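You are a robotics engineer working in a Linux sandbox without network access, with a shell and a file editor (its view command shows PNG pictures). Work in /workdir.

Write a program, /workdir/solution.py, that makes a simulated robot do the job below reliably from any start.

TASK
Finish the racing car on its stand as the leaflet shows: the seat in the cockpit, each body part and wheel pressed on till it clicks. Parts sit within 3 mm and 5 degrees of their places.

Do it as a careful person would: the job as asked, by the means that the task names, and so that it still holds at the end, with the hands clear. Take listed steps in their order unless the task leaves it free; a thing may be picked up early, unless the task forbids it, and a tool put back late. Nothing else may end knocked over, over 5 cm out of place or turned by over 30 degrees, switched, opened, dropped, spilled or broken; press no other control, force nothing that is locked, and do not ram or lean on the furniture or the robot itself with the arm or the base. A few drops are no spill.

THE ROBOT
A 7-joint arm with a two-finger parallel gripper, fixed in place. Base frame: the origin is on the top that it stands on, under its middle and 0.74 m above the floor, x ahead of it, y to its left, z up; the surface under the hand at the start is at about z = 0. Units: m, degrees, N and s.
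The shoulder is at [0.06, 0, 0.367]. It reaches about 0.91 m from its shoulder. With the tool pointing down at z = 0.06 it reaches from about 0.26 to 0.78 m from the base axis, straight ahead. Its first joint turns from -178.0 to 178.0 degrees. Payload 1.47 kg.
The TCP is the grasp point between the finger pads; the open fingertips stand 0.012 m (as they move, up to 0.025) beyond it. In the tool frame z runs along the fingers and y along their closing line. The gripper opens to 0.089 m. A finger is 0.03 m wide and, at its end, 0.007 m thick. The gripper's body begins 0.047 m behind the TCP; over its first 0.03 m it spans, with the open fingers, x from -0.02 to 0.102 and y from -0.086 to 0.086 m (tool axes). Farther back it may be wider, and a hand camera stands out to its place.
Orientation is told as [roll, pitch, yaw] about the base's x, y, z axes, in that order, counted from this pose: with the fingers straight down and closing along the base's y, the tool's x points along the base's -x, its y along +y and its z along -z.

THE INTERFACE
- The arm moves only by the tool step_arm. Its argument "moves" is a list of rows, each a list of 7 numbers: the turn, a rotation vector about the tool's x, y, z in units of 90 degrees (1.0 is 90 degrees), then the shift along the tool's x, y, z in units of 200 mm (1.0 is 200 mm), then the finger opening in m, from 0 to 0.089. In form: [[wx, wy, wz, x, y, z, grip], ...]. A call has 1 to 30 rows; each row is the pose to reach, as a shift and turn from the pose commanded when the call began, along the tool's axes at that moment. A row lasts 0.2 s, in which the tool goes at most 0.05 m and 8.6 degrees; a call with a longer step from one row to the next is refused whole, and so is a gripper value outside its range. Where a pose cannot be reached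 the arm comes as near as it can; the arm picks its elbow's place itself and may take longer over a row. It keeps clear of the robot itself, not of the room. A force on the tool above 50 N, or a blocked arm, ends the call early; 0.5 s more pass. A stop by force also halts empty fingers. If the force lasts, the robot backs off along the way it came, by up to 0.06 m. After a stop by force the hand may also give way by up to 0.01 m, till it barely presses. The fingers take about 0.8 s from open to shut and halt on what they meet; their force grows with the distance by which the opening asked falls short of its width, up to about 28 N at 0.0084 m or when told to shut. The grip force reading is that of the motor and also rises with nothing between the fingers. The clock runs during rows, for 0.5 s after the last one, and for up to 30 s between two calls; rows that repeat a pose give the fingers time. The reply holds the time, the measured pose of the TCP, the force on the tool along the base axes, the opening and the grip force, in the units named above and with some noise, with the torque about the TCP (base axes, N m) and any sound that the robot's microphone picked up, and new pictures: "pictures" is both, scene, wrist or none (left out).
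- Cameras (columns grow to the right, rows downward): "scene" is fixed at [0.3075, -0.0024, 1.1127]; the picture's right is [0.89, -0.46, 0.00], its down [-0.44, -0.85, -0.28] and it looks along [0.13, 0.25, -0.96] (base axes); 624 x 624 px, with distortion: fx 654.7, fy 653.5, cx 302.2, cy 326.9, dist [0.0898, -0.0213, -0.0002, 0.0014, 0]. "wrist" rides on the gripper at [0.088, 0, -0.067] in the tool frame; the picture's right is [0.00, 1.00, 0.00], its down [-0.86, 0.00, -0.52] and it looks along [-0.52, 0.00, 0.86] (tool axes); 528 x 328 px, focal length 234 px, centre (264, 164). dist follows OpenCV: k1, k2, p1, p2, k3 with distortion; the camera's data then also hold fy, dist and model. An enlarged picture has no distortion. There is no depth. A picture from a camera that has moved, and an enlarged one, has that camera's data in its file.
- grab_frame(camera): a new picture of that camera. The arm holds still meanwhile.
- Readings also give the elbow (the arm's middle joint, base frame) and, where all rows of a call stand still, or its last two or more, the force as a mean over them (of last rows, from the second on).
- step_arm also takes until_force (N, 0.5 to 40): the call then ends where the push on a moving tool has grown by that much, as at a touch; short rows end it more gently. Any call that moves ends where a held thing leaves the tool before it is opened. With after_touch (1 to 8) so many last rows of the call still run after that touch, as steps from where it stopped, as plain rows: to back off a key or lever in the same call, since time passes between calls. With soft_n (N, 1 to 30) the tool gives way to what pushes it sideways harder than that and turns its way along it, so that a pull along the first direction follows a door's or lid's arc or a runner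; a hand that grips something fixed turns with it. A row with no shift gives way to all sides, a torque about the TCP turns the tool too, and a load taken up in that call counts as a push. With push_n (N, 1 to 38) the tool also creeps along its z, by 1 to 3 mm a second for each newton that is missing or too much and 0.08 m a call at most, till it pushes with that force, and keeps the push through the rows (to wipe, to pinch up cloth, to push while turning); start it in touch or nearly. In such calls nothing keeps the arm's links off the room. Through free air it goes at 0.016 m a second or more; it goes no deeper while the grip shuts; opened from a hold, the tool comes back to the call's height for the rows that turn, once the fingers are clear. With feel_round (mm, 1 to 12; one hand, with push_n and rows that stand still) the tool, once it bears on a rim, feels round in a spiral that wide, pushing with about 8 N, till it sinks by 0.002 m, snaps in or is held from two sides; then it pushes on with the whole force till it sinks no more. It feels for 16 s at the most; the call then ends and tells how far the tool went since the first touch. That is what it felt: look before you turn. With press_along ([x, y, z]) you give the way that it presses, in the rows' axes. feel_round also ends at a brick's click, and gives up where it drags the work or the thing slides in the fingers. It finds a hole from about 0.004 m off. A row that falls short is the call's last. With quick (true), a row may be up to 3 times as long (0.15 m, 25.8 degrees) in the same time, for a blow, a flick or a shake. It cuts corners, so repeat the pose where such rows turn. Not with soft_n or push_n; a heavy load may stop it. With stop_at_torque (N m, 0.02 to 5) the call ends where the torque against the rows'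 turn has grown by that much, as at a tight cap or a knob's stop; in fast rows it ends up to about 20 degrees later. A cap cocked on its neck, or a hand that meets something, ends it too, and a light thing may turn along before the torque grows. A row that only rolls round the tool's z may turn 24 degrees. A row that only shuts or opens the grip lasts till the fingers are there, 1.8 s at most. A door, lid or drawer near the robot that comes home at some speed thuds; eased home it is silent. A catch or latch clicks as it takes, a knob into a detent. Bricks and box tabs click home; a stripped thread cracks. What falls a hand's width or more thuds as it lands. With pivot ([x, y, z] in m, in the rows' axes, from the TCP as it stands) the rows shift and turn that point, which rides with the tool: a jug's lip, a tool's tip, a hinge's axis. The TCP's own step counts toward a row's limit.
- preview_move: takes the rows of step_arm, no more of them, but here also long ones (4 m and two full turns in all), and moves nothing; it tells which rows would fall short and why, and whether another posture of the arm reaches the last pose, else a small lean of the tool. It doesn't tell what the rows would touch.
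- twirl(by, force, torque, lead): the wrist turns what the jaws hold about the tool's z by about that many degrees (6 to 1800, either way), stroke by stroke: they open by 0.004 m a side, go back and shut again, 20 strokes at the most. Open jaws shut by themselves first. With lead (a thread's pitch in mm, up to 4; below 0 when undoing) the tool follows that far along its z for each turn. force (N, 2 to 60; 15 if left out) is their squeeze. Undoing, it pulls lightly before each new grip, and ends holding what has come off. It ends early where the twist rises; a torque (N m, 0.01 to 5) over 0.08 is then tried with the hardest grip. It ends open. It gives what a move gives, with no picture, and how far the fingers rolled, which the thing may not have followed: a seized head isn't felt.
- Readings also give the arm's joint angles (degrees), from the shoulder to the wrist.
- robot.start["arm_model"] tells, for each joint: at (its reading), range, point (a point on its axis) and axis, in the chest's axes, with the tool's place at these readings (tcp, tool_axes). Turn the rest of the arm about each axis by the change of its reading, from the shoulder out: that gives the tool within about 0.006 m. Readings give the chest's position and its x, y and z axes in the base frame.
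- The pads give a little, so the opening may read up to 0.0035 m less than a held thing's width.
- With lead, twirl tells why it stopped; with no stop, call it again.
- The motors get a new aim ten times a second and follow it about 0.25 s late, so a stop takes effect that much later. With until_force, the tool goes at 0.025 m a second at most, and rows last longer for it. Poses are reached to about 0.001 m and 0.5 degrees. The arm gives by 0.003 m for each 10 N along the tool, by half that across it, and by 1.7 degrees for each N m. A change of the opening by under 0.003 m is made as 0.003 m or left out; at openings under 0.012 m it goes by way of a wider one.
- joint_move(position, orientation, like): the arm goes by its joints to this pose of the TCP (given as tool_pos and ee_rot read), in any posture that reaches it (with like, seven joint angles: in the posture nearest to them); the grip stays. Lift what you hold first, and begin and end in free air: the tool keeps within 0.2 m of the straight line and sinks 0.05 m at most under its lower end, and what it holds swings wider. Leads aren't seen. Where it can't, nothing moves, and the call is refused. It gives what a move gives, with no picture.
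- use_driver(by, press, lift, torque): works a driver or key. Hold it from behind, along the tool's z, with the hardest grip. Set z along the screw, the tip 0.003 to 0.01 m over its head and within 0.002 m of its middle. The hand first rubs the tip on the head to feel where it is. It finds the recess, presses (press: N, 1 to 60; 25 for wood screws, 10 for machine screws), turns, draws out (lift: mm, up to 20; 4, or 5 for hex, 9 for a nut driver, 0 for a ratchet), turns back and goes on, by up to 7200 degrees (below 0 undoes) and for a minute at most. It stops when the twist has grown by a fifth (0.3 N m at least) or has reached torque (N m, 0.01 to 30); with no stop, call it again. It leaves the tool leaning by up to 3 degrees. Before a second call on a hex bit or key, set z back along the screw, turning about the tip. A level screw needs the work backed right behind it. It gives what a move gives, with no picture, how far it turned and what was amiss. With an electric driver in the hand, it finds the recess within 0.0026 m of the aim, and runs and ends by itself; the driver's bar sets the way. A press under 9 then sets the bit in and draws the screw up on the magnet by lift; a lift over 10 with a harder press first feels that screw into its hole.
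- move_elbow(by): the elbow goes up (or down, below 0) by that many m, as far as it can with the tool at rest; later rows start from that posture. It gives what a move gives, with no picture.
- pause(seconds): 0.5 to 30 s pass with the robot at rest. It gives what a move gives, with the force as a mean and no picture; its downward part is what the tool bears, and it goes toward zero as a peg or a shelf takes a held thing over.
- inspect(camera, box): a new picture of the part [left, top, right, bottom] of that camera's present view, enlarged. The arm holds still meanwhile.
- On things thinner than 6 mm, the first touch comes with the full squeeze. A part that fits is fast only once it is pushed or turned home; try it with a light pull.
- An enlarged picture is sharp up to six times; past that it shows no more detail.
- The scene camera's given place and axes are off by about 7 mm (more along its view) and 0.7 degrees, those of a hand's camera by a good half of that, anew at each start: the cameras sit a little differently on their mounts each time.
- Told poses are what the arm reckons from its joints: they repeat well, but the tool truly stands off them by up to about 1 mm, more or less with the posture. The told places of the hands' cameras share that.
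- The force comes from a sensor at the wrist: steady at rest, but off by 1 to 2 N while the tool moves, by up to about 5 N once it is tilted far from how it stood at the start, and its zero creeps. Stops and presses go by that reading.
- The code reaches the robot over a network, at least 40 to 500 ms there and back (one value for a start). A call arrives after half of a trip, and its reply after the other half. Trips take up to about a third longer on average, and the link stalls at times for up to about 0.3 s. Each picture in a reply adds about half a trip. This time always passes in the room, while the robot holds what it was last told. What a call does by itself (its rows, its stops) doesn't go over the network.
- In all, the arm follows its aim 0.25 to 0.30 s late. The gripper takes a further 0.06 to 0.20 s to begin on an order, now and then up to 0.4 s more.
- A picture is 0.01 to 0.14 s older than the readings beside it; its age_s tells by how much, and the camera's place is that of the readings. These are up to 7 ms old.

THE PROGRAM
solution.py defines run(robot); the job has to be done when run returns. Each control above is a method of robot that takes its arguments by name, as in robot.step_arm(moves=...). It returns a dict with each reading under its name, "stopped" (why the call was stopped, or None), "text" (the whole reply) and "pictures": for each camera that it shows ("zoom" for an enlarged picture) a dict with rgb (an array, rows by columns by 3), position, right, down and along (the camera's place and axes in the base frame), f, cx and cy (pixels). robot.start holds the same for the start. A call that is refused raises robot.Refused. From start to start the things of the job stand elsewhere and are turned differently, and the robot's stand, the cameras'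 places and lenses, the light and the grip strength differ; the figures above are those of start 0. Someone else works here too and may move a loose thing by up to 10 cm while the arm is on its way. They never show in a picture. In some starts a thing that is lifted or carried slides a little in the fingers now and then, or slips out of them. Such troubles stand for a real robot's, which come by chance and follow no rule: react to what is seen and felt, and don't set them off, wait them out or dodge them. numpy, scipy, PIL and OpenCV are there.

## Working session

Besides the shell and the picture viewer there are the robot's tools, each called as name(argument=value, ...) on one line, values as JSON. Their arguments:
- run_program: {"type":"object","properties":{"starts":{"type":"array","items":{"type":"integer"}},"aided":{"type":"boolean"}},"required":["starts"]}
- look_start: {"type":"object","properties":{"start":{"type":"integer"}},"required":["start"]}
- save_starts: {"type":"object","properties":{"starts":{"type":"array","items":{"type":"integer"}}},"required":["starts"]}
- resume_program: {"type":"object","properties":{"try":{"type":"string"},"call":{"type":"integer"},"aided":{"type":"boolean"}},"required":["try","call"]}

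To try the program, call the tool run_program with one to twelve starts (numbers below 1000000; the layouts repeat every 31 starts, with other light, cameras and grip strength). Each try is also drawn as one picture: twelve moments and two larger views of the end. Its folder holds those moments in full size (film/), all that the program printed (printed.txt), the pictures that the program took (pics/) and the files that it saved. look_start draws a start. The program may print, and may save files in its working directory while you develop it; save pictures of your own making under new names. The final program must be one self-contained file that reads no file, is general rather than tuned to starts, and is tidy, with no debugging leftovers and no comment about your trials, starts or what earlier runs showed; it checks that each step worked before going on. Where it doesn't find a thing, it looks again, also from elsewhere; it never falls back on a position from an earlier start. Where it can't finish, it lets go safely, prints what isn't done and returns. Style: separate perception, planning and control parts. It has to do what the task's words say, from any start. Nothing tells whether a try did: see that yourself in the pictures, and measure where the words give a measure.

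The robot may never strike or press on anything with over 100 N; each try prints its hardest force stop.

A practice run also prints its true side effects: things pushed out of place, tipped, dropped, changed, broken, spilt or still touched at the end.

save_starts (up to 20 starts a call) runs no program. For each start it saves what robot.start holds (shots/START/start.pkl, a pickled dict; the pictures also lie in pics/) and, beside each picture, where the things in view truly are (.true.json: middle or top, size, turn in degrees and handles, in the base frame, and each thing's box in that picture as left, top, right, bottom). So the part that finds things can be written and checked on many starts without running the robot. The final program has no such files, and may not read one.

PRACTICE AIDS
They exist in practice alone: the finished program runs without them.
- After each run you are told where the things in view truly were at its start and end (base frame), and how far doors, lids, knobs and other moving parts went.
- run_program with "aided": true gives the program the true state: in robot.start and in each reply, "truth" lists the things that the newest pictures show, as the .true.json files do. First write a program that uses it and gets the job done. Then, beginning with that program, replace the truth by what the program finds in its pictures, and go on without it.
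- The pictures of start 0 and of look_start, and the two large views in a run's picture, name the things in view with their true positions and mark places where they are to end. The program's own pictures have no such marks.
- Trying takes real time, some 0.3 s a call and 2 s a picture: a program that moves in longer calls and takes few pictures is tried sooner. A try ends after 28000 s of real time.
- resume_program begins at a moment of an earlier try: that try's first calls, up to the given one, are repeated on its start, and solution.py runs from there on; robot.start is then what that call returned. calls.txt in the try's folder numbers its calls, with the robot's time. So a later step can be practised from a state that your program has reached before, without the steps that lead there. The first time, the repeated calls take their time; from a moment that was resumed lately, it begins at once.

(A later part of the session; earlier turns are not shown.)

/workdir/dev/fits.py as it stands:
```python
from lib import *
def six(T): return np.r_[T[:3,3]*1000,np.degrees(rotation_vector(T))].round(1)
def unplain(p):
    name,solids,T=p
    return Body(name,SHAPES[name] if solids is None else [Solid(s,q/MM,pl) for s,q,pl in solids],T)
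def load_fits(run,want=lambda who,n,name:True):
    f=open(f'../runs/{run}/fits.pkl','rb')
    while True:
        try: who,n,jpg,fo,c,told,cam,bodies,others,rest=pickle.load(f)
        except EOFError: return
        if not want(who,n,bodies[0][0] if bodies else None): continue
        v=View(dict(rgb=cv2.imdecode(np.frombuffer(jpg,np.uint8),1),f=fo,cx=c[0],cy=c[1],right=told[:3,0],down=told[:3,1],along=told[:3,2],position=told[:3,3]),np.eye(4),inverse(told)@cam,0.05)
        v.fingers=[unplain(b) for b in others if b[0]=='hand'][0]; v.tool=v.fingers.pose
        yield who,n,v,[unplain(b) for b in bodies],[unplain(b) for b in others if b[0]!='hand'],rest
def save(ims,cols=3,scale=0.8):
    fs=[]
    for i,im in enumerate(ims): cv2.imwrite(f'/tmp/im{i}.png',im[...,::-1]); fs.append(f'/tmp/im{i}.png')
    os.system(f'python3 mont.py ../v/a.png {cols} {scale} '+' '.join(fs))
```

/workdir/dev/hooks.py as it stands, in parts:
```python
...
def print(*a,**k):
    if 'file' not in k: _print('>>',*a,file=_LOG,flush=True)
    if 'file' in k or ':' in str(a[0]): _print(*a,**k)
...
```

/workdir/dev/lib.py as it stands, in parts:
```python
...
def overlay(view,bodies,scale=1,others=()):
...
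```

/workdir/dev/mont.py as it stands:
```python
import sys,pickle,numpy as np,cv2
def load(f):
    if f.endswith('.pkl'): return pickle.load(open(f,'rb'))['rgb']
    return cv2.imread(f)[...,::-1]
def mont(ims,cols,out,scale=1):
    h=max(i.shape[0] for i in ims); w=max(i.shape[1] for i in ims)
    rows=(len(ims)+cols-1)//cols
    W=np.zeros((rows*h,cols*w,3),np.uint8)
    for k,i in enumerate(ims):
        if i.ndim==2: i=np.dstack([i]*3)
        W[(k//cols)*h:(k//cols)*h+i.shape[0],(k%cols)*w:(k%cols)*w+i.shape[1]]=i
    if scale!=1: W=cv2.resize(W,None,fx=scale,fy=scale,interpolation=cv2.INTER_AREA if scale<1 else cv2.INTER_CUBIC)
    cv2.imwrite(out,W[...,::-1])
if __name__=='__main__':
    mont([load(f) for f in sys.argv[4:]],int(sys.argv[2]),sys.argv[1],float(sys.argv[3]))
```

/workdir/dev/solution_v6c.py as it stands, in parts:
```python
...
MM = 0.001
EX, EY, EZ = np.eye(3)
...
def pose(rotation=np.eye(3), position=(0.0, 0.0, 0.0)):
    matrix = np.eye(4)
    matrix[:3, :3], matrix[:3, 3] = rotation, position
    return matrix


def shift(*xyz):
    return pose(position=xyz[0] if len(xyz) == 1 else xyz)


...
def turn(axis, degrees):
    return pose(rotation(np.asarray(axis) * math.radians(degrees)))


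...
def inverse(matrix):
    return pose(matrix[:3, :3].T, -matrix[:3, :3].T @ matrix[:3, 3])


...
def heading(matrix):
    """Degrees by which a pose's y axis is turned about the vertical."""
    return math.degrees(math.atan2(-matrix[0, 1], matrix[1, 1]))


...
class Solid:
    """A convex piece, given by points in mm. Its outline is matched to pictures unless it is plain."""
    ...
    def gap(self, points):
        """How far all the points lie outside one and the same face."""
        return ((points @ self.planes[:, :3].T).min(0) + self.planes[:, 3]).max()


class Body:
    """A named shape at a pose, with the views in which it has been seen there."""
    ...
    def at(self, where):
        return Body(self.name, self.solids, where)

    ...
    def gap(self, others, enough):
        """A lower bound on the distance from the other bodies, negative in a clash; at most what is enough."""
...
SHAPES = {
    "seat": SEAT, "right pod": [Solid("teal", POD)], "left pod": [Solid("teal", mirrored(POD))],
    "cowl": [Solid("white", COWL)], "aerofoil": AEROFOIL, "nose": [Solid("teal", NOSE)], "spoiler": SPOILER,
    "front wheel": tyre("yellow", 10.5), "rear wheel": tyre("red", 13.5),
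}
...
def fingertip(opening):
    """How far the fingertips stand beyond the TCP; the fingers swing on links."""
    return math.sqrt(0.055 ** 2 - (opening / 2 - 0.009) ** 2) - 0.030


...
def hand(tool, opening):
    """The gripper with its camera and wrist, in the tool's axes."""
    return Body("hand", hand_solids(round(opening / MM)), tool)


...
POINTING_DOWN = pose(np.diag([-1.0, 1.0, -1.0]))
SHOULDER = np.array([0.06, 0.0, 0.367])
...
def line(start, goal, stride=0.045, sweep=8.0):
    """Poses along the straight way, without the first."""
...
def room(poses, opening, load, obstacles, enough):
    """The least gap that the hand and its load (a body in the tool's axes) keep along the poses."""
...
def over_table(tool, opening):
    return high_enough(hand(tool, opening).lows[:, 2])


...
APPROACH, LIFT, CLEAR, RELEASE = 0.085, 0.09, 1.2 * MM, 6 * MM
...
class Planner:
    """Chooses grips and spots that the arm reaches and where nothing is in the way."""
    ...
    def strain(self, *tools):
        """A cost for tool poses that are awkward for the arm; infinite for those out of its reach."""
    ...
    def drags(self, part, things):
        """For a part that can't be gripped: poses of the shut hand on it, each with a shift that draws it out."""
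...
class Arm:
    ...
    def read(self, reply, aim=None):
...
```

```bash
cd /workdir; cat src/10_geometry.py | sed -n 60,190p; sed -n 1,206p src/20_shapes.py
```

```text
def turn_onto(first, second):
    return turn(*hinge_between(first, second))


def nudge(six):
    """The pose for three shifts followed by a rotation vector."""
    return pose(rotation(six[3:6]), six[:3])


def inverse(matrix):
    return pose(matrix[:3, :3].T, -matrix[:3, :3].T @ matrix[:3, 3])


def carry(matrix, points):
    return np.asarray(points) @ matrix[:3, :3].T + matrix[:3, 3]


def heading(matrix):
    """Degrees by which a pose's y axis is turned about the vertical."""
    return math.degrees(math.atan2(-matrix[0, 1], matrix[1, 1]))


def apart(first, second):
    """Distance (m) and angle (degrees) between two poses."""
    step = inverse(first) @ second
    return np.linalg.norm(step[:3, 3]), math.degrees(np.linalg.norm(rotation_vector(step)))


def agree(first, second, distance, degrees):
    return bool(np.less(apart(first, second), (distance, degrees)).all())


def wrap(degrees):
    return (degrees + 180.0) % 360.0 - 180.0


class Solid:
    """A convex piece, given by points in mm. Its outline is matched to pictures unless it is plain."""

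    def __init__(self, stuff, points, plain=False):
        self.stuff, self.plain = stuff, plain
        self.points = np.array(points, float) * MM
        self.planes = np.unique(ConvexHull(self.points).equations.round(7), axis=0)
        self.middle = (self.points.min(0) + self.points.max(0)) / 2
        self.radius = np.linalg.norm(self.points - self.middle, axis=1).max()

    def hit(self, eye, rays):
        """How far each ray from the eye runs till it enters the solid; infinite where it misses."""
        gaps = self.planes[:, :3] @ eye + self.planes[:, 3]
        rates = rays @ self.planes[:, :3].T
        rates[np.abs(rates) < 1e-9] = 1e-9
        runs = -gaps / rates
        enter = np.where(rates < 0, runs, 0.0).max(1)
        leave = np.where(rates > 0, runs, np.inf).min(1)
        return np.where(enter < leave, enter, np.inf)

    def gap(self, points):
        """How far all the points lie outside one and the same face."""
        return ((points @ self.planes[:, :3].T).min(0) + self.planes[:, 3]).max()


class Body:
    """A named shape at a pose, with the views in which it has been seen there."""

    def __init__(self, name, solids, where=np.eye(4)):
        self.name, self.solids, self.pose, self.seen_in = name, solids, where, []
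        self.points = [carry(where, solid.points) for solid in solids]
        self.lows = np.array([points.min(0) for points in self.points])
        self.highs = np.array([points.max(0) for points in self.points])
        self.low, self.high = self.lows.min(0), self.highs.max(0)
        self.middle = (self.low + self.high) / 2

    def at(self, where):
        return Body(self.name, self.solids, where)

    def off(self, other):
        """How far the same shape at another pose is off this one, at its farthest point."""
        return np.linalg.norm(np.concatenate(self.points) - np.concatenate(other.points), axis=1).max()

    def gap(self, others, enough):
        """A lower bound on the distance from the other bodies, negative in a clash; at most what is enough."""
        least = enough
        for other in others:
            if max((other.low - self.high).max(), (self.low - other.high).max()) >= least:
                continue
            boxes = np.maximum(other.lows - self.highs[:, None], self.lows[:, None] - other.highs).max(2)
            into_own, into_other = inverse(self.pose), inverse(other.pose)
            for mine, theirs in np.argwhere(boxes < least):
                gap = max(boxes[mine, theirs], self.solids[mine].gap(carry(into_own, other.points[theirs])))
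                if gap < least:
                    least = min(least, max(gap, other.solids[theirs].gap(carry(into_other, self.points[mine]))))
        return least


def corners(x, y, z, bevel=0.0):
    """Corner points of a box with these ranges, its edges cut by the bevel."""
    if not bevel:
        return list(itertools.product(x, y, z))
    inner = [(low + bevel, high - bevel) for low, high in (x, y, z)]
    return corners(x, *inner[1:]) + corners(inner[0], y, inner[2]) + corners(*inner[:2], z)


def prism(x, outline):
    """Points of an outline in y and z, drawn out over a range of x."""
    return [(side, y, z) for side in x for y, z in outline]


def lathe(y, z, profile, sides=20):
    """Points of a round piece along x through (y, z); the profile lists (x, radius)."""
    angles = np.arange(sides) * 2 * math.pi / sides
    return [(x, y + r * math.cos(a), z + r * math.sin(a)) for x, r in profile for a in angles]


def loft(stations, squareness):
    """Points of a shell on a flat foot; the stations list (y, left, right, height)."""
    angles = np.radians([0, 6, 18, 32, 45, 58, 72, 84, 90])
    arch = np.c_[np.cos(angles), np.sin(angles)].clip(0) ** (2 / squareness)
    arch = np.r_[arch, arch[:-1] * [-1, 1]]
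    return [((left + right) / 2 + (right - left) / 2 * across, y, height * up)
            for y, left, right, height in stations for across, up in arch]


def mirrored(points):
    return [(-x, y, z) for x, y, z in points]


def both_sides(stuff, points, plain=False):
    return [Solid(stuff, points, plain), Solid(stuff, mirrored(points), plain)]


# ======================================================================
# The kit, in mm. The car's nose points along -y; parts stand on z = 0
# ======================================================================

def span(half, middle=0.0):
    return middle - half, middle + half


def stud(x, y, z):
    return (corners(span(3, x), span(7, y), (z, z + 4.9)) + corners(span(1.5, x), span(5.5, y), (z + 6.4,)))


def axle(y, collar):
    """Collar, stub and wishbones on both sides; the collar's outer face stands at x = collar."""
    wishbones = corners((10,), span(19, y), (33, 48)) + corners((collar - 5,), span(3, y), span(3, AXLE_HEIGHT))
    return (both_sides("dark", lathe(y, AXLE_HEIGHT, [(collar - 4.75, 5.9), (collar, 5.9)]))
            + both_sides("steel", lathe(y, AXLE_HEIGHT, [(collar, 2.9), (collar + 12.3, 2.9)], 8), plain=True)
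            + both_sides("dark", wishbones, plain=True))


def tyre(ring, half):
    return ([Solid("dark", lathe(0, 0, [(-half, 18.4), (2 - half, 20.9), (half - 2, 20.9), (half, 18.4)], 32))]
            + both_sides(ring, lathe(0, 0, [(half - 0.1, 18.05), (half + 0.05, 18.05)], 24))
            + both_sides("dark", lathe(0, 0, [(half - 0.1, 15.25), (half + 0.1, 15.25)], 24))
            + [Solid("gold", lathe(0, 0, [(half, HUB_RADIUS), (half + 0.15, HUB_RADIUS)], 16), plain=True)])


def symmetric_loft(stations, squareness):
    return loft([(y, -half, half, height) for y, half, height in stations], squareness)


AXLE_HEIGHT, HUB_RADIUS = 49.6, 12.5
FRONT_AXLE, REAR_AXLE = -82.7, 93.3
FLOOR_PLAN = [(16, -50.6), (41.9, -20.7), (41.9, 57.2), (16, 69.1)]
CHASSIS = [
    Solid("dark", corners(span(7.9), (-144.6, -100), (29.0, 32.7), 0.4)),
    Solid("dark", corners(span(11.85), (-102.5, -38.8), (31.0, 49.5), 1.1)),
    Solid("dark", corners(span(14.8), (5.4, 113.0), (30.7, 49.3), 1.1)),
    Solid("dark", corners(span(9.9), (110, 139.15), (33.5, 49.3), 1.1)),
    Solid("dark", [(side * x, y, z) for x, y in FLOOR_PLAN for side in (-1, 1) for z in (30.7, 33.25)]),
    Solid("brown", corners(span(33.9), (-73.7, 76.0), (0, 9.1), 0.4)),
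    Solid("teal", corners(span(15), (-38.8, -32.15), (33.25, 55.5), 0.9)),
    Solid("teal", corners(span(15), (0.55, 5.4), (33.25, 55.5), 0.9)),
    Solid("teal", corners(span(14), (-37, 4), (33.25, 36.0)), plain=True),
    *both_sides("teal", corners((10.4, 15), (-38.8, 5.4), (33.25, 55.5), 0.9)),
    *[Solid("white", stud(*at)) for at in [(0, -130.8, 32.7), (0, -72.75, 49.5), (0, 41.3, 49.3), (0, 125.25, 49.3),
                                           (28.55, 17.3, 33.25), (-28.55, 17.3, 33.25)]],
    *axle(FRONT_AXLE, 39.9),
    *axle(REAR_AXLE, 35.9),
]
SEAT = [
    Solid("yellow", corners(span(9.9), span(15.85), (0, 8.85), 0.9)),
    Solid("yellow", prism(span(9), [(0.15, 8.5), (15.85, 8.5), (15.9, 34.8), (15, 35.7), (9.7, 35.7), (8.8, 34.8)])
          + prism(span(9.9), [(1.05, 8.5), (14.95, 8.5), (15, 34.8), (9.7, 34.8)])),
]
POD = loft([(y, -12.8, outer, height) for y, outer, height in [
    (-28.4, 10.9, 20.1), (-25.4, 12.15, 22.5), (-19.3, 12.6, 23.05), (-8.1, 12.65, 22.6), (2, 12.6, 21.75),
    (10.15, 10.7, 19.3), (18.3, 7.5, 15.9), (28.4, -0.1, 9.45)]], 4.7)
NOSE = symmetric_loft([(-50.3, 4.3, 4.5), (-44.3, 6.1, 6.9), (-34.2, 7.85, 9.8), (-20.1, 9.5, 12.85), (0, 11.1, 15.7),
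                       (25.2, 12.5, 17.4), (50.3, 13.6, 17.85)], 4.9)
COWL = symmetric_loft([(-50.45, 13.15, 32.9), (-46.4, 14.15, 35.2), (-38.4, 14.7, 35.2), (-26.2, 14.65, 33.0),
                       (-12.1, 14.55, 29.4), (5, 12.9, 23.05), (28.3, 9.85, 14.3), (50.45, 6.05, 6.9)], 4.2)
AEROFOIL = [
    Solid("white", corners(span(8), (-9.6, 12.3), (0, 13), 0.7)),
    *both_sides("white", prism((8, 49.9), [(-13.3, 0.65), (-13.3, 1.65), (3.35, 3.6), (3.35, 2.1)])),
    *both_sides("teal", prism((13.1, 49.9), [(3.4, 4.65), (3.4, 3.45), (12.8, 9.3), (12.8, 10.5)])),
    *both_sides("white", prism((49.9, 52.3), [(-14.45, 0), (14, 0), (14.2, 14.8), (-2.2, 13.2), (-14.45, 6.1)])),
]
SPOILER = [
    *both_sides("teal", prism((26.1, 28.25), [(-7, 0), (9.5, 0), (13.55, 19), (13.6, 40.7), (-13.1, 38.7),
                                              (-13.1, 20.2)])),
    Solid("white", prism(span(26.1), [(-11.15, 28.85), (-11.15, 28.5), (1.45, 31.65), (1.45, 32.0)])),
    Solid("white", prism(span(26.1), [(1.9, 33.15), (1.9, 32.8), (12.55, 38.75), (12.55, 39.1)])),
    Solid("dark", corners(span(7.9), (-12.05, 9.5), (0, 9.9), 0.6)),
    Solid("dark", corners(span(26.1), (-6.7, 8.2), (9.1, 9.8))),
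]
SHAPES = {
    "seat": SEAT, "right pod": [Solid("teal", POD)], "left pod": [Solid("teal", mirrored(POD))],
    "cowl": [Solid("white", COWL)], "aerofoil": AEROFOIL, "nose": [Solid("teal", NOSE)], "spoiler": SPOILER,
    "front wheel": tyre("yellow", 10.5), "rear wheel": tyre("red", 13.5),
}
CRADLE = [Solid("wood", corners(span(18), span(15), (0, 1.5))),
          Solid("wood", corners(span(18), (11, 15), (0, 5))), Solid("wood", corners(span(18), (-15, -11), (0, 5)))]
LEAFLET = [Solid("white", prism(span(212.5), [(-3, 0), (139, 268), (148, 268), (160, 0)]), plain=True)]
ROBOT_STAND = Body("stand", [Solid("dark", corners((-235, 145), (-135, 225), (65, 100)), plain=True),
                             Solid("white", corners(span(75, 60), span(75), (100, 450)), plain=True)])
FULL_OPENING = 0.089
FINGER_ENDS = [0, 1, 3, 4]


def is_wheel(body):
    return body.name.endswith("wheel")


def tipped(body):
    """Degrees by which a part is off standing upright; a wheel stands on its tread."""
    if is_wheel(body):
        return math.degrees(math.asin(min(1.0, abs(body.pose[2, 0]))))
    return math.degrees(math.acos(np.clip(body.pose[2, 2], -1.0, 1.0)))


def is_upright(body):
    return tipped(body) < 10


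def lies_flat(body):
    """Whether a part rests on the table alone, rather than being propped up on something."""
    slack = 3 if is_upright(body) else 9
    slant = min(hinge_between(body.pose[2, :3], rest.pose[2, :3])[1] for rest in resting(body.name))
    return body.low[2] < 3.5 * MM and min(slant, tipped(body)) < slack


def spun_towards(wheel, direction):
    """A wheel turned on its axle so that its z axis comes nearest to the direction."""
    local = wheel.pose[:3, :3].T @ direction
    return wheel.at(wheel.pose @ turn(EX, math.degrees(math.atan2(-local[1], local[2]))))


def on_table(body):
    """The body moved so that it touches the table, with its middle over the origin."""
    return body.at(shift(*-body.middle[:2], -body.low[2]) @ body.pose)


@functools.cache
def balanced_points(name):
    """A part's outermost points, counted from its centre of mass."""
    points = np.concatenate([solid.points for solid in SHAPES[name]])
    wedges = np.concatenate([solid.points[ConvexHull(solid.points).simplices] for solid in SHAPES[name]])
    tips = np.concatenate([[solid.points.mean(0)] * len(ConvexHull(solid.points).simplices) for solid in SHAPES[name]])
    volumes = np.abs(np.linalg.det(wedges - tips[:, None]))
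    return points[ConvexHull(points).vertices] - volumes @ (wedges.sum(1) + tips) / 4 / volumes.sum()


@functools.cache
def resting(name):
    """The ways in which a part can lie on the table, the upright one first."""
    part, points = Body(name, SHAPES[name]), balanced_points(name)
    downs = [-EZ]
    faces = ConvexHull(points).equations
    for down in (EX, -EX) if is_wheel(part) else faces[np.argsort(-faces[:, 3]), :3]:
        ring = [down + 0.14 * np.cross(down, way) for way in itertools.product((-0.7, 0, 0.7), repeat=3)]
        heights = (points @ np.transpose(ring / np.linalg.norm(ring, axis=1, keepdims=True))).max(0)
        if (points @ down).max() < min(heights.min() + 1e-6, 45 * MM) and (np.array(downs) @ down).max() < 0.9:
            downs.append(down)
    return [on_table(part.at(turn_onto(down, -EZ))) for down in downs]


@functools.cache
def propped(name):
    """Rough guesses at how a part may lie when it has fallen on something: leaning on it, or on top of it."""
    leaning = [on_table(rest.at(turn(axis, angle) @ rest.pose)) for rest in resting(name)
               for axis in (EX, EY) for angle in (-30, 30)]
    return leaning + [rest.at(shift(0, 0, 0.04) @ rest.pose) for rest in resting(name) + leaning]


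@functools.cache
def tumbles(name):
    """Directions in a part's axes that may point down as it is let go, such that it is sure how it comes to rest.

    Also gives for each the number of that way of lying, how far (mm) the part's middle falls for it, and the degrees
    by which it may be off without falling another way."""
    points, rests = balanced_points(name), np.array([-rest.pose[2, :3] for rest in resting(name)])
    levels, angles = np.linspace(-1, 1, 1500), np.arange(1500) * math.pi * (3 - math.sqrt(5))
    downs = starts = np.c_[np.sqrt(1 - levels ** 2)[:, None] * np.c_[np.cos(angles), np.sin(angles)], levels]
    for stride in np.linspace(0.05, 0.005, 120):
        touching = points[(downs @ points.T).argmax(1)]
        downs = unit(downs - stride * unit(touching - downs * (touching * downs).sum(1, keepdims=True)))
    ends = np.where((downs @ rests.T).max(1) > 0.97, (downs @ rests.T).argmax(1), -1)
    starts, ends = np.r_[rests, starts], np.r_[np.arange(len(rests)), ends]
    heights = (starts @ points.T).max(1) / MM
    falls = heights - heights[ends]
    margins = np.degrees(np.arccos(np.where(ends[:, None] == ends, -1, starts @ starts.T).max(1)))
    sure = (ends >= 0) & ((margins > 14) | (falls == 0))
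    return starts[sure], ends[sure], falls[sure], margins[sure]


def fingertip(opening):
    """How far the fingertips stand beyond the TCP; the fingers swing on links."""
    return math.sqrt(0.055 ** 2 - (opening / 2 - 0.009) ** 2) - 0.030


@functools.cache
def hand_solids(millimetres):
    inner, tip = millimetres / 2, fingertip(millimetres * MM) / MM
    finger = [corners(span(16), (inner, inner + 7), (tip - 52, tip)),
              corners(span(9), (inner, inner + 7), (tip - 5,))
              + corners(span(9), (inner, inner + 14), (tip - 52, tip - 13)),
              corners(span(19), (max(inner - 6, 0), inner + 22), (tip - 40,))
              + corners(span(19), (0, inner + 42), (-80, min(tip - 52, -47)))]
    rest = [corners(span(38), span(52), (-140, -70)), corners((72, 105), span(17), (-90, -54)),
            corners((30, 90), span(17), (-135, -85)), corners((-63, -38), span(25), (-125, -78)),
            corners(span(48), span(48), (-290, -140), 14)]
    return [Solid("dark", points, plain=True)
            for points in finger + [[(x, -y, z) for x, y, z in points] for points in finger] + rest]


def hand(tool, opening):
    """The gripper with its camera and wrist, in the tool's axes."""
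    return Body("hand", hand_solids(round(opening / MM)), tool)


def fingers(tool, opening):
    """The part of the hand that its camera sees."""
    return Body("hand", hand_solids(round(opening / MM))[:6], tool)
```

```bash
cd /workdir/dev; cat > t_cases.py <<'EOF'
from fits import *
CASES=(('075_start23',23,'rear wheel'),('075_start15',15,None),('075_start29',29,None),('051_start23',23,'spoiler'),('049_start13',13,'nose'),('049_start14',14,'nose'),('046_start20',20,'spoiler'))
out=[]
for run,s,name in CASES:
    L=[r for r in load_fits(run,lambda who,n,nm:nm is not None and who=='recognise')]
    if run.startswith('075'):
        for who,n,v,bodies,known,rest in L[-5:]: print(run,n,bodies[0].name,six(inverse(known[0].pose)@bodies[0].pose),[k.name for k in known])
    else: L=[r for r in L if r[3][0].name==name]
    who,n,v,bodies,known,rest=L[-1]
    pl=lambda b:(b.name,[(s.stuff,s.points,s.plain) for s in b.solids] if b.name not in SHAPES else None,b.pose)
    out.append((run,s,pl(bodies[0]),[pl(k) for k in known],overlay(v,bodies,1,known)))
pickle.dump(out,open('lodged.pkl','wb'))
save([o[-1] for o in out[:6]],3,0.8)
EOF
timeout 200 python3 t_cases.py
```

```text
075_start23 163 front wheel [-35.3  98.9  20.5  -8.4 -40.7 152.1] ['car', 'stand', 'leaflet', 'rear wheel', 'rear wheel']
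075_start23 164 front wheel [-35.7  99.   20.5  -0.   -0.1 -23. ] ['car', 'stand', 'leaflet', 'rear wheel', 'rear wheel']
075_start23 165 front wheel [-35.6  99.   20.6  -0.   -0.1 -23.1] ['car', 'stand', 'leaflet', 'rear wheel', 'rear wheel']
075_start23 166 front wheel [-35.9  99.1  20.6  -0.   -0.1 -23. ] ['car', 'stand', 'leaflet', 'rear wheel', 'rear wheel']
075_start23 167 front wheel [-35.8  98.9  20.6  29.6  -6.1 -22.6] ['car', 'stand', 'leaflet', 'rear wheel', 'rear wheel']
075_start15 157 front wheel [-134.1  -83.    10.5   -9.7   90.6    9. ] ['car', 'stand', 'leaflet', 'rear wheel', 'rear wheel']
075_start15 158 front wheel [-133.5  -83.7   10.1   98.3   44.   -99.4] ['car', 'stand', 'leaflet', 'rear wheel', 'rear wheel']
075_start15 159 front wheel [-133.4  -83.5   10.2   -2.7   90.6    2.5] ['car', 'stand', 'leaflet', 'rear wheel', 'rear wheel']
075_start15 161 front wheel [-133.6  -83.6   10.3  -71.2   68.5   71.7] ['car', 'stand', 'leaflet', 'rear wheel', 'rear wheel']
075_start15 162 front wheel [-133.4  -83.6   10.1   98.2   44.2  -99.3] ['car', 'stand', 'leaflet', 'rear wheel', 'rear wheel']
075_start29 50 left pod [-35.2 -76.4  12.7  54.9 -79.5  53.9] ['car', 'stand', 'leaflet', 'aerofoil', 'spoiler', 'nose', 'cowl', 'front wheel', 'front wheel', 'rear wheel', 'rear wheel']
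075_start29 52 left pod [-35.4 -77.1  12.9  56.2 -80.6  53.5] ['car', 'stand', 'leaflet', 'aerofoil', 'spoiler', 'nose', 'cowl', 'front wheel', 'rear wheel', 'rear wheel']
075_start29 54 front wheel [-165.7   59.9   21.3   -0.3    0.  -179.9] ['car', 'stand', 'leaflet', 'aerofoil', 'spoiler', 'nose', 'cowl', 'front wheel', 'rear wheel', 'rear wheel', 'left pod']
075_start29 55 left pod [-35.2 -76.3  12.7  54.7 -79.5  54.9] ['car', 'stand', 'leaflet', 'aerofoil', 'spoiler', 'nose', 'cowl', 'front wheel', 'rear wheel', 'rear wheel', 'front wheel']
075_start29 56 left pod [-35.2 -76.7  12.7  54.9 -79.5  54. ] ['car', 'stand', 'leaflet', 'aerofoil', 'spoiler', 'nose', 'cowl', 'front wheel', 'rear wheel', 'rear wheel', 'front wheel']
```

View /workdir/v/a.png

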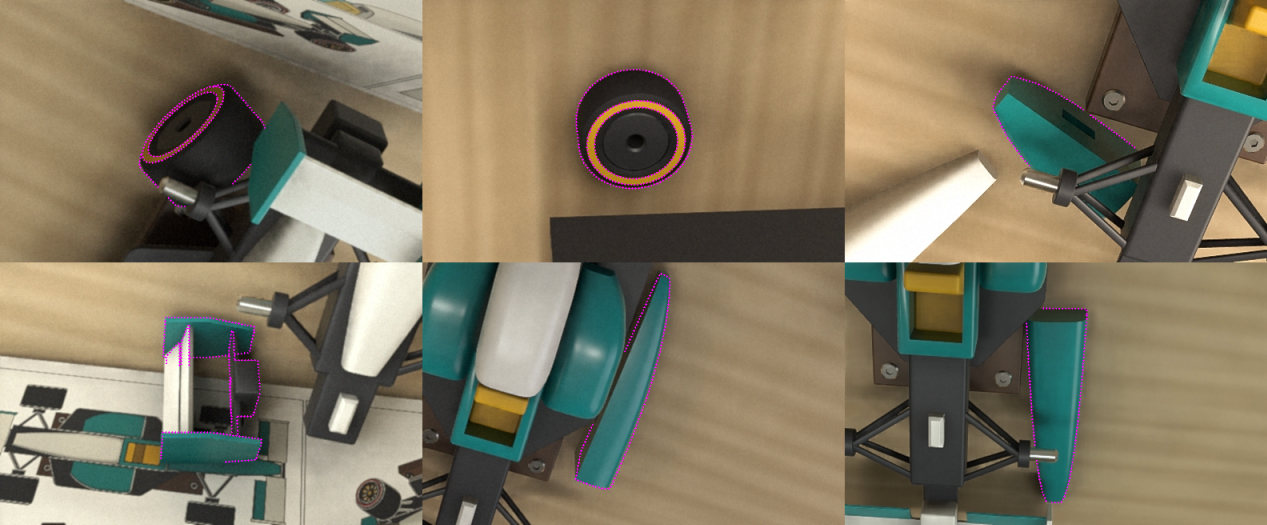

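```bash
cd /workdir/dev; cat > t_drag2.py <<'EOF'
from fits import *
def column_over(part):
    return Body(part.name, [Solid(solid.stuff, np.r_[points, points + LIFT * EZ] / MM)
                            for solid, points in zip(part.solids, part.points)])

def touches_on(part):
    corners = np.concatenate(part.points)[:, :2] - part.middle[:2]
    ways = [turn(EZ, heading(part.pose) + angle)[:2, 0] for angle in range(0, 360, 45)]
    ends = [part.middle[:2] + corners[(corners @ way).argmax()] * share for share in (0.35, 0.7) for way in ways]
    slants = [(0, 0)] + [slant for most in (15, 30, 45, 60) for slant in ((0, most), (0, -most), (most, 0), (-most, 0))]
    for (tilt, lean), point, angle in itertools.product(slants, [part.middle[:2]] + ends, range(0, 360, 45)):
        tool = (shift(*point, part.high[2] + 0.02) @ turn(EZ, heading(part.pose) + angle) @ POINTING_DOWN
                @ turn(EX, lean) @ turn(EY, tilt) @ shift(0, 0, -fingertip(0)))
        for _ in range(6):
            tool = shift(0, 0, -hand(tool, 0).gap([part], 0.05)) @ tool
        if over_table(tool, 0):
            yield tool

def draws_into_open(part, things):
    column = column_over(part)
    def ease(draw):
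        return column.at(shift(draw)).gap(things, 0.03) - 0.3 * max(abs(math.dist((part.middle+draw)[:2], SHOULDER[:2]) - 0.45), 0.15)
    found, least = [], min(part.gap(things, CLEAR), CLEAR) - MM
    for angle in range(0, 360, 20):
        for draw in np.outer(np.arange(0.005, 0.1, 0.005), turn(EZ, angle)[:3, 0]):
            moved = part.at(shift(draw) @ part.pose)
            if moved.gap(things, least) < least:
                break
            found.append((ease(draw) - ease(np.zeros(3)) - 0.2 * abs(np.linalg.norm(draw) - 1.6 * part.high[2]), draw))
    found.sort(key=lambda entry: -entry[0])
    return [draw for gain, draw in found[:25] if gain > 0.6 * found[0][0] and np.linalg.norm(draw) > 0.012]
import lib; lib.touches_on=touches_on; lib.draws_into_open=draws_into_open
for run,s,part,known,_ in pickle.load(open('lodged.pkl','rb'))[:int(sys.argv[1])]:
    part=unplain(part); known=[unplain(k) for k in known]
    P=Planner(pickle.load(open(f'../shots/{s}/start.pkl','rb')))
    t0=time.time(); C=inverse(known[0].pose)
    print(run,six(C@part.pose),[(C[:3,:3]@d*1000).round()[:2].tolist() for d in draws_into_open(part,known)[:8]],round(time.time()-t0,1))
    for tool,draw in itertools.islice(P.drags(part,known),3): print('  tip',(C@tool@shift(0,0,fingertip(0)))[:3,3]*1000,'z',(C@tool)[:3,2],'y',(C@tool)[:3,1],(C[:3,:3]@draw*1000).round(),round(time.time()-t0,1))
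    print('  end',round(time.time()-t0,1))
EOF
timeout 400 python3 t_drag2.py 7
```

```text
075_start23 [-35.8  98.9  20.6  29.6  -6.1 -22.6] [[-61.0, -35.0], [-56.0, -33.0], [-65.0, -38.0], [-69.0, -40.0], [-52.0, -30.0], [-74.0, -43.0], [-51.0, -61.0], [-48.0, -58.0]] 0.2
  end 8.9
075_start15 [-133.4  -83.6   10.1   98.2   44.2  -99.3] [[16.0, 94.0], [-17.0, 94.0], [45.0, 78.0], [16.0, 89.0], [42.0, 74.0], [47.0, 82.0], [-16.0, 89.0], [15.0, 84.0]] 0.2
  end 8.1
075_start29 [-35.2 -76.7  12.7  54.9 -79.5  54. ] [[-48.0, 13.0], [-2.0, -20.0], [-53.0, 14.0], [-44.0, 12.0], [-2.0, -25.0], [-8.0, -18.0], [-6.0, -14.0]] 0.1
  tip [-54.027 -71.836  30.751] z [ 0.297 -0.642 -0.707] y [-0.297  0.642 -0.707] [-48.  13.  -0.] 2.2
  tip [-54.202 -72.061  30.751] z [ 0.297 -0.642 -0.707] y [-0.297  0.642 -0.707] [-48.  13.  -0.] 2.3
  tip [-54.027 -71.836  30.751] z [ 0.297 -0.642 -0.707] y [ 0.297 -0.642  0.707] [-48.  13.  -0.] 2.5
  end 2.5
051_start23 [ 31.7 133.2  27.3 -32.2  77.5 -21.9] [[51.0, -61.0], [48.0, -57.0], [55.0, -65.0], [33.0, -89.0], [52.0, -30.0], [58.0, -69.0], [48.0, -27.0], [45.0, -54.0]] 0.1
  tip [ 50.925 138.224  62.155] z [ 0. -0. -1.] y [-0.076  0.997 -0.   ] [ 51. -61.   0.] 0.3
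  tip [ 50.925 138.224  62.155] z [ 0. -0. -1.] y [-0.997 -0.076 -0.   ] [ 51. -61.   0.] 0.3
  tip [ 50.925 138.224  62.155] z [ 0. -0. -1.] y [-0.652 -0.759  0.   ] [ 51. -61.   0.] 0.3
  end 0.3
049_start13 [ 47.5  -7.8  11.  121.6  -2.6 129. ] [[28.0, 28.0], [39.0, -10.0], [40.0, 3.0], [36.0, 17.0], [32.0, 32.0], [43.0, -12.0], [45.0, 4.0], [41.0, 19.0]] 0.2
  tip [ 56.522 -28.201  24.738] z [ 0. -0. -1.] y [ 0.999 -0.054  0.   ] [28. 28.  0.] 0.4
  tip [ 56.522 -28.201  24.738] z [ 0. -0. -1.] y [-0.999  0.054 -0.   ] [28. 28.  0.] 0.5
  tip [ 56.522 -28.201  24.738] z [ 0. -0. -1.] y [ 0.999 -0.054  0.   ] [28. 28.  0.] 0.5
  end 0.5
049_start14 [ 50.9 -84.7  -0.    0.   -0.    3.9] [[44.0, 8.0], [44.0, -8.0], [49.0, -9.0], [49.0, 8.0], [43.0, 25.0], [39.0, 22.0], [47.0, -28.0], [54.0, -10.0]] 0.1
  tip [ 57.129 -48.827  17.799] z [ 0. -0. -1.] y [-0.067  0.998 -0.   ] [44.  8.  0.] 0.4
  tip [ 57.129 -48.827  17.797] z [ 0. -0. -1.] y [-0.753  0.658 -0.   ] [44.  8.  0.] 0.4
  tip [ 57.129 -48.827  17.891] z [ 0. -0. -1.] y [-0.998 -0.067 -0.   ] [44.  8.  0.] 0.4
  end 0.4
046_start20 [  0.9 125.7   9.2 -77.2  -0.6   1.1] [[-50.0, -0.0], [-45.0, -0.0], [-55.0, -0.0], [-60.0, -0.0], [-89.0, -32.0], [-65.0, -0.0], [-56.0, -21.0], [-52.0, -19.0]] 0.2
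  tip [ 19.909 162.113  30.483] z [ 0. -0. -1.] y [-0.032  0.999 -0.   ] [-50.  -0.  -0.] 0.6
  tip [ 19.909 162.113  30.483] z [ 0. -0. -1.] y [-0.999 -0.032 -0.   ] [-50.  -0.  -0.] 0.6
  tip [ 19.909 162.113  30.483] z [ 0. -0. -1.] y [-0.684 -0.73  -0.   ] [-50.  -0.  -0.] 0.6
  end 0.6
```

```bash
cd /workdir/dev; cat > t_drag3.py <<'EOF'
import sys; sys.argv=['x','0']
exec(open('t_drag2.py').read())
for run,s,part,known,_ in pickle.load(open('lodged.pkl','rb'))[:2]:
    part=unplain(part); things=known=[unplain(k) for k in known]
    P=Planner(pickle.load(open(f'../shots/{s}/start.pkl','rb'))); C=inverse(known[0].pose)
    print(run,known[0].pose[:3,3],part.middle)
    draws=draws_into_open(part,things); res=[]
    for tool in touches_on(part):
        g={o.name:room([tool @ shift(0, 0, -back) for back in (0, 0.02, 0.04, 0.06)], 0, None, [o], 3 * MM) for o in things}
        w=min(g,key=g.get); g2=None; st=None
        if g[w]>=1*MM:
            g2=max(room(line(tool, shift(draw - 0.4 * np.ptp([part.low[2], part.high[2]]) * EZ) @ tool, 0.01),0,None,things,3*MM) for draw in draws); st=P.strain(tool)
        res.append((g[w],w,g2,st,tool))
    res.sort(key=lambda r:-r[0]); print(len(res))
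    for g,w,g2,st,tool in res[:25]: print(round(g*1000,1),w,g2 and round(g2*1000,1),st,(C@tool@shift(0,0,fingertip(0)))[:3,3]*1000,(C@tool)[:3,2],(C@tool)[:3,1])
EOF
timeout 400 python3 t_drag3.py
```

```text
075_start23 [ 0.216 -0.271  0.   ] [ 0.315 -0.235  0.021]
2176
0.0 car None None [-47.039  87.812  39.149] [ 0.804  0.323 -0.5  ] [-0.464 -0.187 -0.866]
-1.3 car None None [-47.038  87.811  37.6  ] [ 0.656  0.264 -0.707] [-0.656 -0.264 -0.707]
-1.5 car None None [-36.094  83.139  36.331] [ 0.196  0.46  -0.866] [-0.34  -0.797 -0.5  ]
-1.5 car None None [-36.094  83.139  36.331] [ 0.196  0.46  -0.866] [-0.34  -0.797 -0.5  ]
-1.5 car None None [-36.094  83.139  36.331] [ 0.196  0.46  -0.866] [0.34  0.797 0.5  ]
-1.5 car None None [-36.094  83.139  36.331] [ 0.196  0.46  -0.866] [0.34  0.797 0.5  ]
-1.8 car None None [-35.576 114.666  46.423] [ 0.656  0.264 -0.707] [-0.656 -0.264 -0.707]
-1.8 car None None [-35.576 114.666  46.423] [ 0.656  0.264 -0.707] [-0.656 -0.264 -0.707]
-1.8 car None None [-35.707 106.787  55.325] [ 0.804  0.323 -0.5  ] [ 0.373 -0.928  0.   ]
-1.8 car None None [-35.707 106.787  55.325] [ 0.804  0.323 -0.5  ] [ 0.373 -0.928  0.   ]
-1.8 car None None [-35.707 106.786  52.704] [ 0.656  0.264 -0.707] [ 0.373 -0.928  0.   ]
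-1.8 car None None [-35.707 106.786  52.704] [ 0.656  0.264 -0.707] [ 0.373 -0.928  0.   ]
-1.8 car None None [-35.707 106.786  52.704] [ 0.656  0.264 -0.707] [-0.373  0.928 -0.   ]
-1.8 car None None [-35.707 106.786  52.704] [ 0.656  0.264 -0.707] [-0.373  0.928 -0.   ]
-1.9 car None None [-35.575 114.665  44.973] [ 0.464  0.186 -0.866] [-0.803 -0.323 -0.5  ]
-1.9 car None None [-35.575 114.665  44.973] [ 0.464  0.186 -0.866] [-0.803 -0.323 -0.5  ]
-2.0 leaflet None None [-47.038  87.811  37.6  ] [ 0.656  0.264 -0.707] [0.656 0.264 0.707]
-2.6 stand None None [-36.096  83.142  48.558] [ 0.804  0.323 -0.5  ] [ 0.373 -0.928  0.   ]
-2.6 stand None None [-36.096  83.142  48.558] [ 0.804  0.323 -0.5  ] [ 0.373 -0.928  0.   ]
-2.7 car None None [-36.094  83.139  35.535] [ 0.277  0.65  -0.707] [0.277 0.651 0.707]
-2.7 car None None [-36.094  83.139  35.535] [ 0.277  0.65  -0.707] [0.277 0.651 0.707]
-2.7 car None None [-36.094  83.139  35.535] [ 0.277  0.65  -0.707] [-0.277 -0.651 -0.707]
-2.7 car None None [-36.094  83.139  35.535] [ 0.277  0.65  -0.707] [-0.277 -0.651 -0.707]
-2.7 car None None [-47.038  87.811  36.331] [ 0.196  0.46  -0.866] [-0.34  -0.797 -0.5  ]
-2.7 car None None [-47.038  87.811  36.331] [ 0.196  0.46  -0.866] [0.34  0.797 0.5  ]
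075_start15 [ 0.27   0.266 -0.   ] [0.136 0.182 0.01 ]
2172
3.0 car -0.1 0.14321699737916838 [-118.722  -82.804   22.616] [-0.499 -0.028 -0.866] [ 0.865  0.049 -0.5  ]
3.0 car -0.1 0.14302961866766922 [-118.722  -82.804   22.616] [-0.499 -0.028 -0.866] [-0.865 -0.049  0.5  ]
3.0 car -0.0 inf [-122.42   -93.373   25.088] [-0.499 -0.028 -0.866] [-0.056  0.998  0.   ]
3.0 car 2.0 inf [-118.722  -82.804   22.616] [-0.499 -0.028 -0.866] [-0.056  0.998  0.   ]
3.0 car -0.1 inf [-123.58   -72.716   25.09 ] [-0.499 -0.028 -0.866] [-0.056  0.998  0.   ]
0.5 stand None None [-122.42   -93.373   24.062] [-0.499 -0.028 -0.866] [ 0.865  0.049 -0.5  ]
0.5 stand None None [-122.42   -93.373   24.062] [-0.499 -0.028 -0.866] [-0.865 -0.049  0.5  ]
-0.1 stand None None [-126.055  -83.225   26.855] [-0.499 -0.028 -0.866] [-0.056  0.998  0.   ]
-0.3 stand None None [-134.15   -69.018   31.874] [-0.706 -0.04  -0.707] [-0.056  0.998  0.   ]
-0.3 stand None None [-133.769  -76.332   31.896] [-0.706 -0.04  -0.707] [-0.056  0.998  0.   ]
-0.4 stand None None [-133.389  -83.646   31.918] [-0.706 -0.04  -0.707] [-0.056  0.998  0.   ]
-0.4 stand None None [-133.008  -90.96    31.941] [-0.706 -0.04  -0.707] [-0.056  0.998  0.   ]
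-0.4 stand None None [-132.627  -98.275   31.963] [-0.706 -0.04  -0.707] [-0.056  0.998  0.   ]
-0.6 stand None None [-123.58   -72.716   24.   ] [-0.499 -0.028 -0.866] [ 0.865  0.049 -0.5  ]
-0.6 stand None None [-123.58   -72.716   24.   ] [-0.499 -0.028 -0.866] [-0.865 -0.049  0.5  ]
-1.6 stand None None [-118.722  -82.804   25.505] [-0.471 -0.527 -0.707] [ 0.471  0.527 -0.707]
-1.6 stand None None [-118.722  -82.804   25.505] [-0.471 -0.527 -0.707] [-0.471 -0.527  0.707]
-1.9 stand None None [-138.291  -89.111   25.714] [-0.706 -0.04  -0.707] [ 0.706  0.04  -0.707]
-1.9 stand None None [-138.291  -89.111   25.714] [-0.706 -0.04  -0.707] [-0.706 -0.04   0.707]
-2.4 stand None None [-138.872  -78.782   25.683] [-0.706 -0.04  -0.707] [ 0.706  0.04  -0.707]
-2.4 stand None None [-138.872  -78.782   25.683] [-0.706 -0.04  -0.707] [-0.706 -0.04   0.707]
-2.5 stand None None [-127.904  -88.51    28.091] [-0.499 -0.028 -0.866] [-0.056  0.998  0.   ]
-2.5 stand None None [-128.484  -78.181   28.092] [-0.499 -0.028 -0.866] [-0.056  0.998  0.   ]
-3.0 car None None [-127.905  -88.51    31.832] [-0.706 -0.04  -0.707] [-0.056  0.998  0.   ]
-3.0 car None None [-128.485  -78.181   31.801] [-0.706 -0.04  -0.707] [-0.056  0.998  0.   ]
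```

```bash
cd /workdir; cat dev/e9.py; cat dev/e_common.py | head -30; cat dev/subst.py; cat dev/sum.sh dev/seg.sh; grep -n "== \|DROP" runs/075_start15/log.txt runs/075_start29/log.txt runs/075_start23/log.txt
```

```text
# resume in a state of an earlier dev try: the bench is rebuilt from that try's last recognise dump
def run(robot):
    _B.append(_Count(robot)); R=_B[0]; now=robot.start
    st=min((pickle.load(open(f'/workdir/shots/{s}/start.pkl','rb'))|{'_':(r,s)} for r,s in CASES),key=lambda d:abs(np.array(d['tool_pos'])[1]-now['tool_pos'][1])); run_=st['_'][0]
    R.start=st; B=Builder(R); B.arm.read(now); B.arm.grip=min(now['gripper_width'],FULL_OPENING); eyes=B.eyes
    f=open(f'/workdir/runs/{run_}/fits.pkl','rb')
    while True:
        try: d=pickle.load(f)
        except EOFError: break
        if d[0]=='recognise' and d[7] and d[7][0][0]==PART: last=d
    un=lambda p: Body(p[0],SHAPES[p[0]] if p[1] is None else [Solid(s,q/MM,pl) for s,q,pl in p[1]],p[2])
    known=[un(p) for p in last[8]]; eyes.mount=inverse(last[5])@last[6]; eyes.car=known[0]; eyes.leaflet=[b for b in known if b.name=='leaflet'][0]
    eyes.loose=[b for b in known if b.name in SHAPES and b.name!=PART]; eyes.note_cradles(); k=[w.part for w in STEPS].index(PART); eyes.to_do=STEPS[k:]
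    eyes.may_be_tipped.add(PART); B.last_spot=last[7][0][2][:3,3]; _print(run_)
    _print(B.finish(STEPS[k])); B.stand_clear()
CASES,PART=[('051_start23',23)],'spoiler'

np.set_printoptions(precision=2,suppress=True,linewidth=200)
def brief(r): return ' / '.join(l for l in r['text'].split('\n') if not l.startswith(('joint','elbow','chest','finger')))
class Rec:
    def __init__(s,r): s._r=r; s.start=r.start; s.Refused=r.Refused; s.last=None
    def __getattr__(s,k):
        f=getattr(s._r,k)
        def g(**a):
            s.last=f(**a); return s.last
        return g
def sub(p,*pairs):
    s=open(p).read()
    for a,b in pairs:
        assert s.count(a)==1,(p,a,s.count(a))
        s=s.replace(a,b)
    open(p,'w').write(s)
def between(p,a,b,new):
    s=open(p).read(); i=s.index(a); j=s.index(b,i) if b else len(s)
    open(p,'w').write(s[:i]+new+s[j:])
#!/bin/bash
# compact per-run summary
for d in "$@"; do echo "#### $d"; python3 - "$d" <<'P'
import sys,re
L=open(sys.argv[1]+'/log.txt').read().split('\n')
cur=[]; out=[]
for l in L:
    if l.startswith('>>'): cur.append('!'+l[3:].split(':')[-1])
    elif 'heard' in l: cur.append(('h'+l.split('heard:')[1].split('/')[0].strip()[:12]+'@'+(re.search(r"until_force': ([\d]+)",l) or [0,'-'])[1]).replace('snap@26',''))
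    elif l.startswith('  feel'): cur.append('f'+l.split()[1])
    elif l.startswith('  set down'): cur.append('SD')
    elif l.startswith('  slid'): cur.append('slid')
    elif l.startswith('  searched'): cur.append('S'+l.split('missing')[1].strip().replace('[]',''))
    elif 'flipped True' in l: cur.append('FLIP')
    elif l.startswith('  on car'):
        v=[float(x) for x in re.findall(r'-?\d+\.\d*',l)]
        cur.append(('ok' if 'True' in l else 'BAD')+(f'{sum(x*x for x in v[:3])**.5:.1f}/{sum(x*x for x in v[3:])**.5:.1f}' if v else ''))
    elif l.startswith('=='):
        w=l[3:].split(' call ')[0]; out.append(''.join(x[0] for x in w.split()[:-1])+('' if w.endswith('True') else ' FAILED')+'['+' '.join(cur)+']'); cur=[]
print(' '.join(out),' '.join(cur))
P
done
#!/bin/bash
# seg.sh run 'part' n [lines]: the log after the n-th drop of a part
f=/workdir/runs/$1/log.txt; l=$(grep -n "DROP $2" $f | sed -n "$3p" | cut -d: -f1)
tail -n +$l $f | grep -v -E "genexpr|^  (elbow|refine|push)|facing|searched; missing \[\]" | sed -e 's/np.float64//; s/\[0.0, 0.0, 0.0\], //; s/  */ /g; s/\.0,/,/g' | uniq | head -${4:-40} | cut -c1-170
runs/075_start15/log.txt:36:  DROP seat [30.62  9.66 75.64  0.12 -0.02 10.43]
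runs/075_start15/log.txt:102:== seat True call 151 t 200.5
runs/075_start15/log.txt:112:  DROP right pod [171.42   9.04  80.57   0.12  -0.04 -55.96]
runs/075_start15/log.txt:152:== right side pod True call 230 t 301.6
runs/075_start15/log.txt:163:  DROP left pod [-76.31  48.51  80.48   0.19   0.05  16.28]
runs/075_start15/log.txt:194:== left side pod True call 289 t 374.6
runs/075_start15/log.txt:226:  DROP cowl [ 209.8  -149.41   81.25    0.55    0.36  134.81]
runs/075_start15/log.txt:371:== engine cowl True call 542 t 807.2
runs/075_start15/log.txt:381:  DROP aerofoil [  75.29 -158.5    80.44    0.     -1.39   31.21]
runs/075_start15/log.txt:411:== front aerofoil True call 596 t 882.2
runs/075_start15/log.txt:446:== nose cone True call 646 t 945.0
runs/075_start15/log.txt:455:  DROP spoiler [65.99 65.61 80.89 -7.27 -5.21 43.34]
runs/075_start15/log.txt:515:== tail spoiler True call 753 t 1104.2
runs/075_start15/log.txt:531:  DROP front wheel [ 91.79 -74.31  50.07  -0.2   -0.09  -0.06]
runs/075_start15/log.txt:575:== right front wheel True call 838 t 1224.2
runs/075_start15/log.txt:593:  DROP front wheel [ -84.98  -81.81   68.52    0.23    0.53 -179.82]
runs/075_start15/log.txt:631:== left front wheel False call 916 t 1323.4
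runs/075_start29/log.txt:40:  DROP seat [  7.82 -84.84  70.27   0.09   0.11   7.48]
runs/075_start29/log.txt:89:== seat True call 122 t 161.4
runs/075_start29/log.txt:98:  DROP right pod [221.28  34.76  79.41  -0.04  -0.22 -15.06]
runs/075_start29/log.txt:167:== right side pod True call 243 t 359.0
runs/075_start29/log.txt:177:  DROP left pod [  -7.17 -111.43   78.81    0.78   -0.05  -75.22]
runs/075_start29/log.txt:227:== left side pod False call 294 t 440.5
runs/075_start23/log.txt:38:  DROP seat [ 19.33 -51.36  76.02  -2.68  -1.26  14.82]
runs/075_start23/log.txt:110:== seat True call 158 t 212.4
runs/075_start23/log.txt:122:  DROP right pod [  78.4   -27.71   99.6    -0.18   -0.09 -106.18]
runs/075_start23/log.txt:156:== right side pod True call 218 t 303.6
runs/075_start23/log.txt:203:  DROP left pod [  14.47  -85.83   89.22  -10.19   -2.47 -152.03]
runs/075_start23/log.txt:288:== left side pod True call 413 t 569.6
runs/075_start23/log.txt:298:  DROP cowl [ 58.7   50.19 100.     0.05   0.04  12.04]
runs/075_start23/log.txt:381:== engine cowl True call 556 t 793.3
runs/075_start23/log.txt:391:  DROP aerofoil [  36.1  -183.32   60.43    2.     -4.78   43.87]
runs/075_start23/log.txt:420:== front aerofoil True call 614 t 862.6
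runs/075_start23/log.txt:431:  DROP nose [  0.83 -92.35  80.15  -0.12  -0.09   0.09]
runs/075_start23/log.txt:482:== nose cone True call 700 t 983.0
runs/075_start23/log.txt:491:  DROP spoiler [39.92 84.82 79.54 -0.37  0.06 15.05]
runs/075_start23/log.txt:538:== tail spoiler True call 783 t 1110.6
runs/075_start23/log.txt:550:  DROP front wheel [117.08 -40.23  50.7    0.39  -0.13   0.27]
runs/075_start23/log.txt:597:== right front wheel True call 866 t 1226.4
runs/075_start23/log.txt:613:  DROP front wheel [ -20.    -55.61  129.54    0.1     0.1  -179.84]
runs/075_start23/log.txt:651:== left front wheel False call 942 t 1319.6
```

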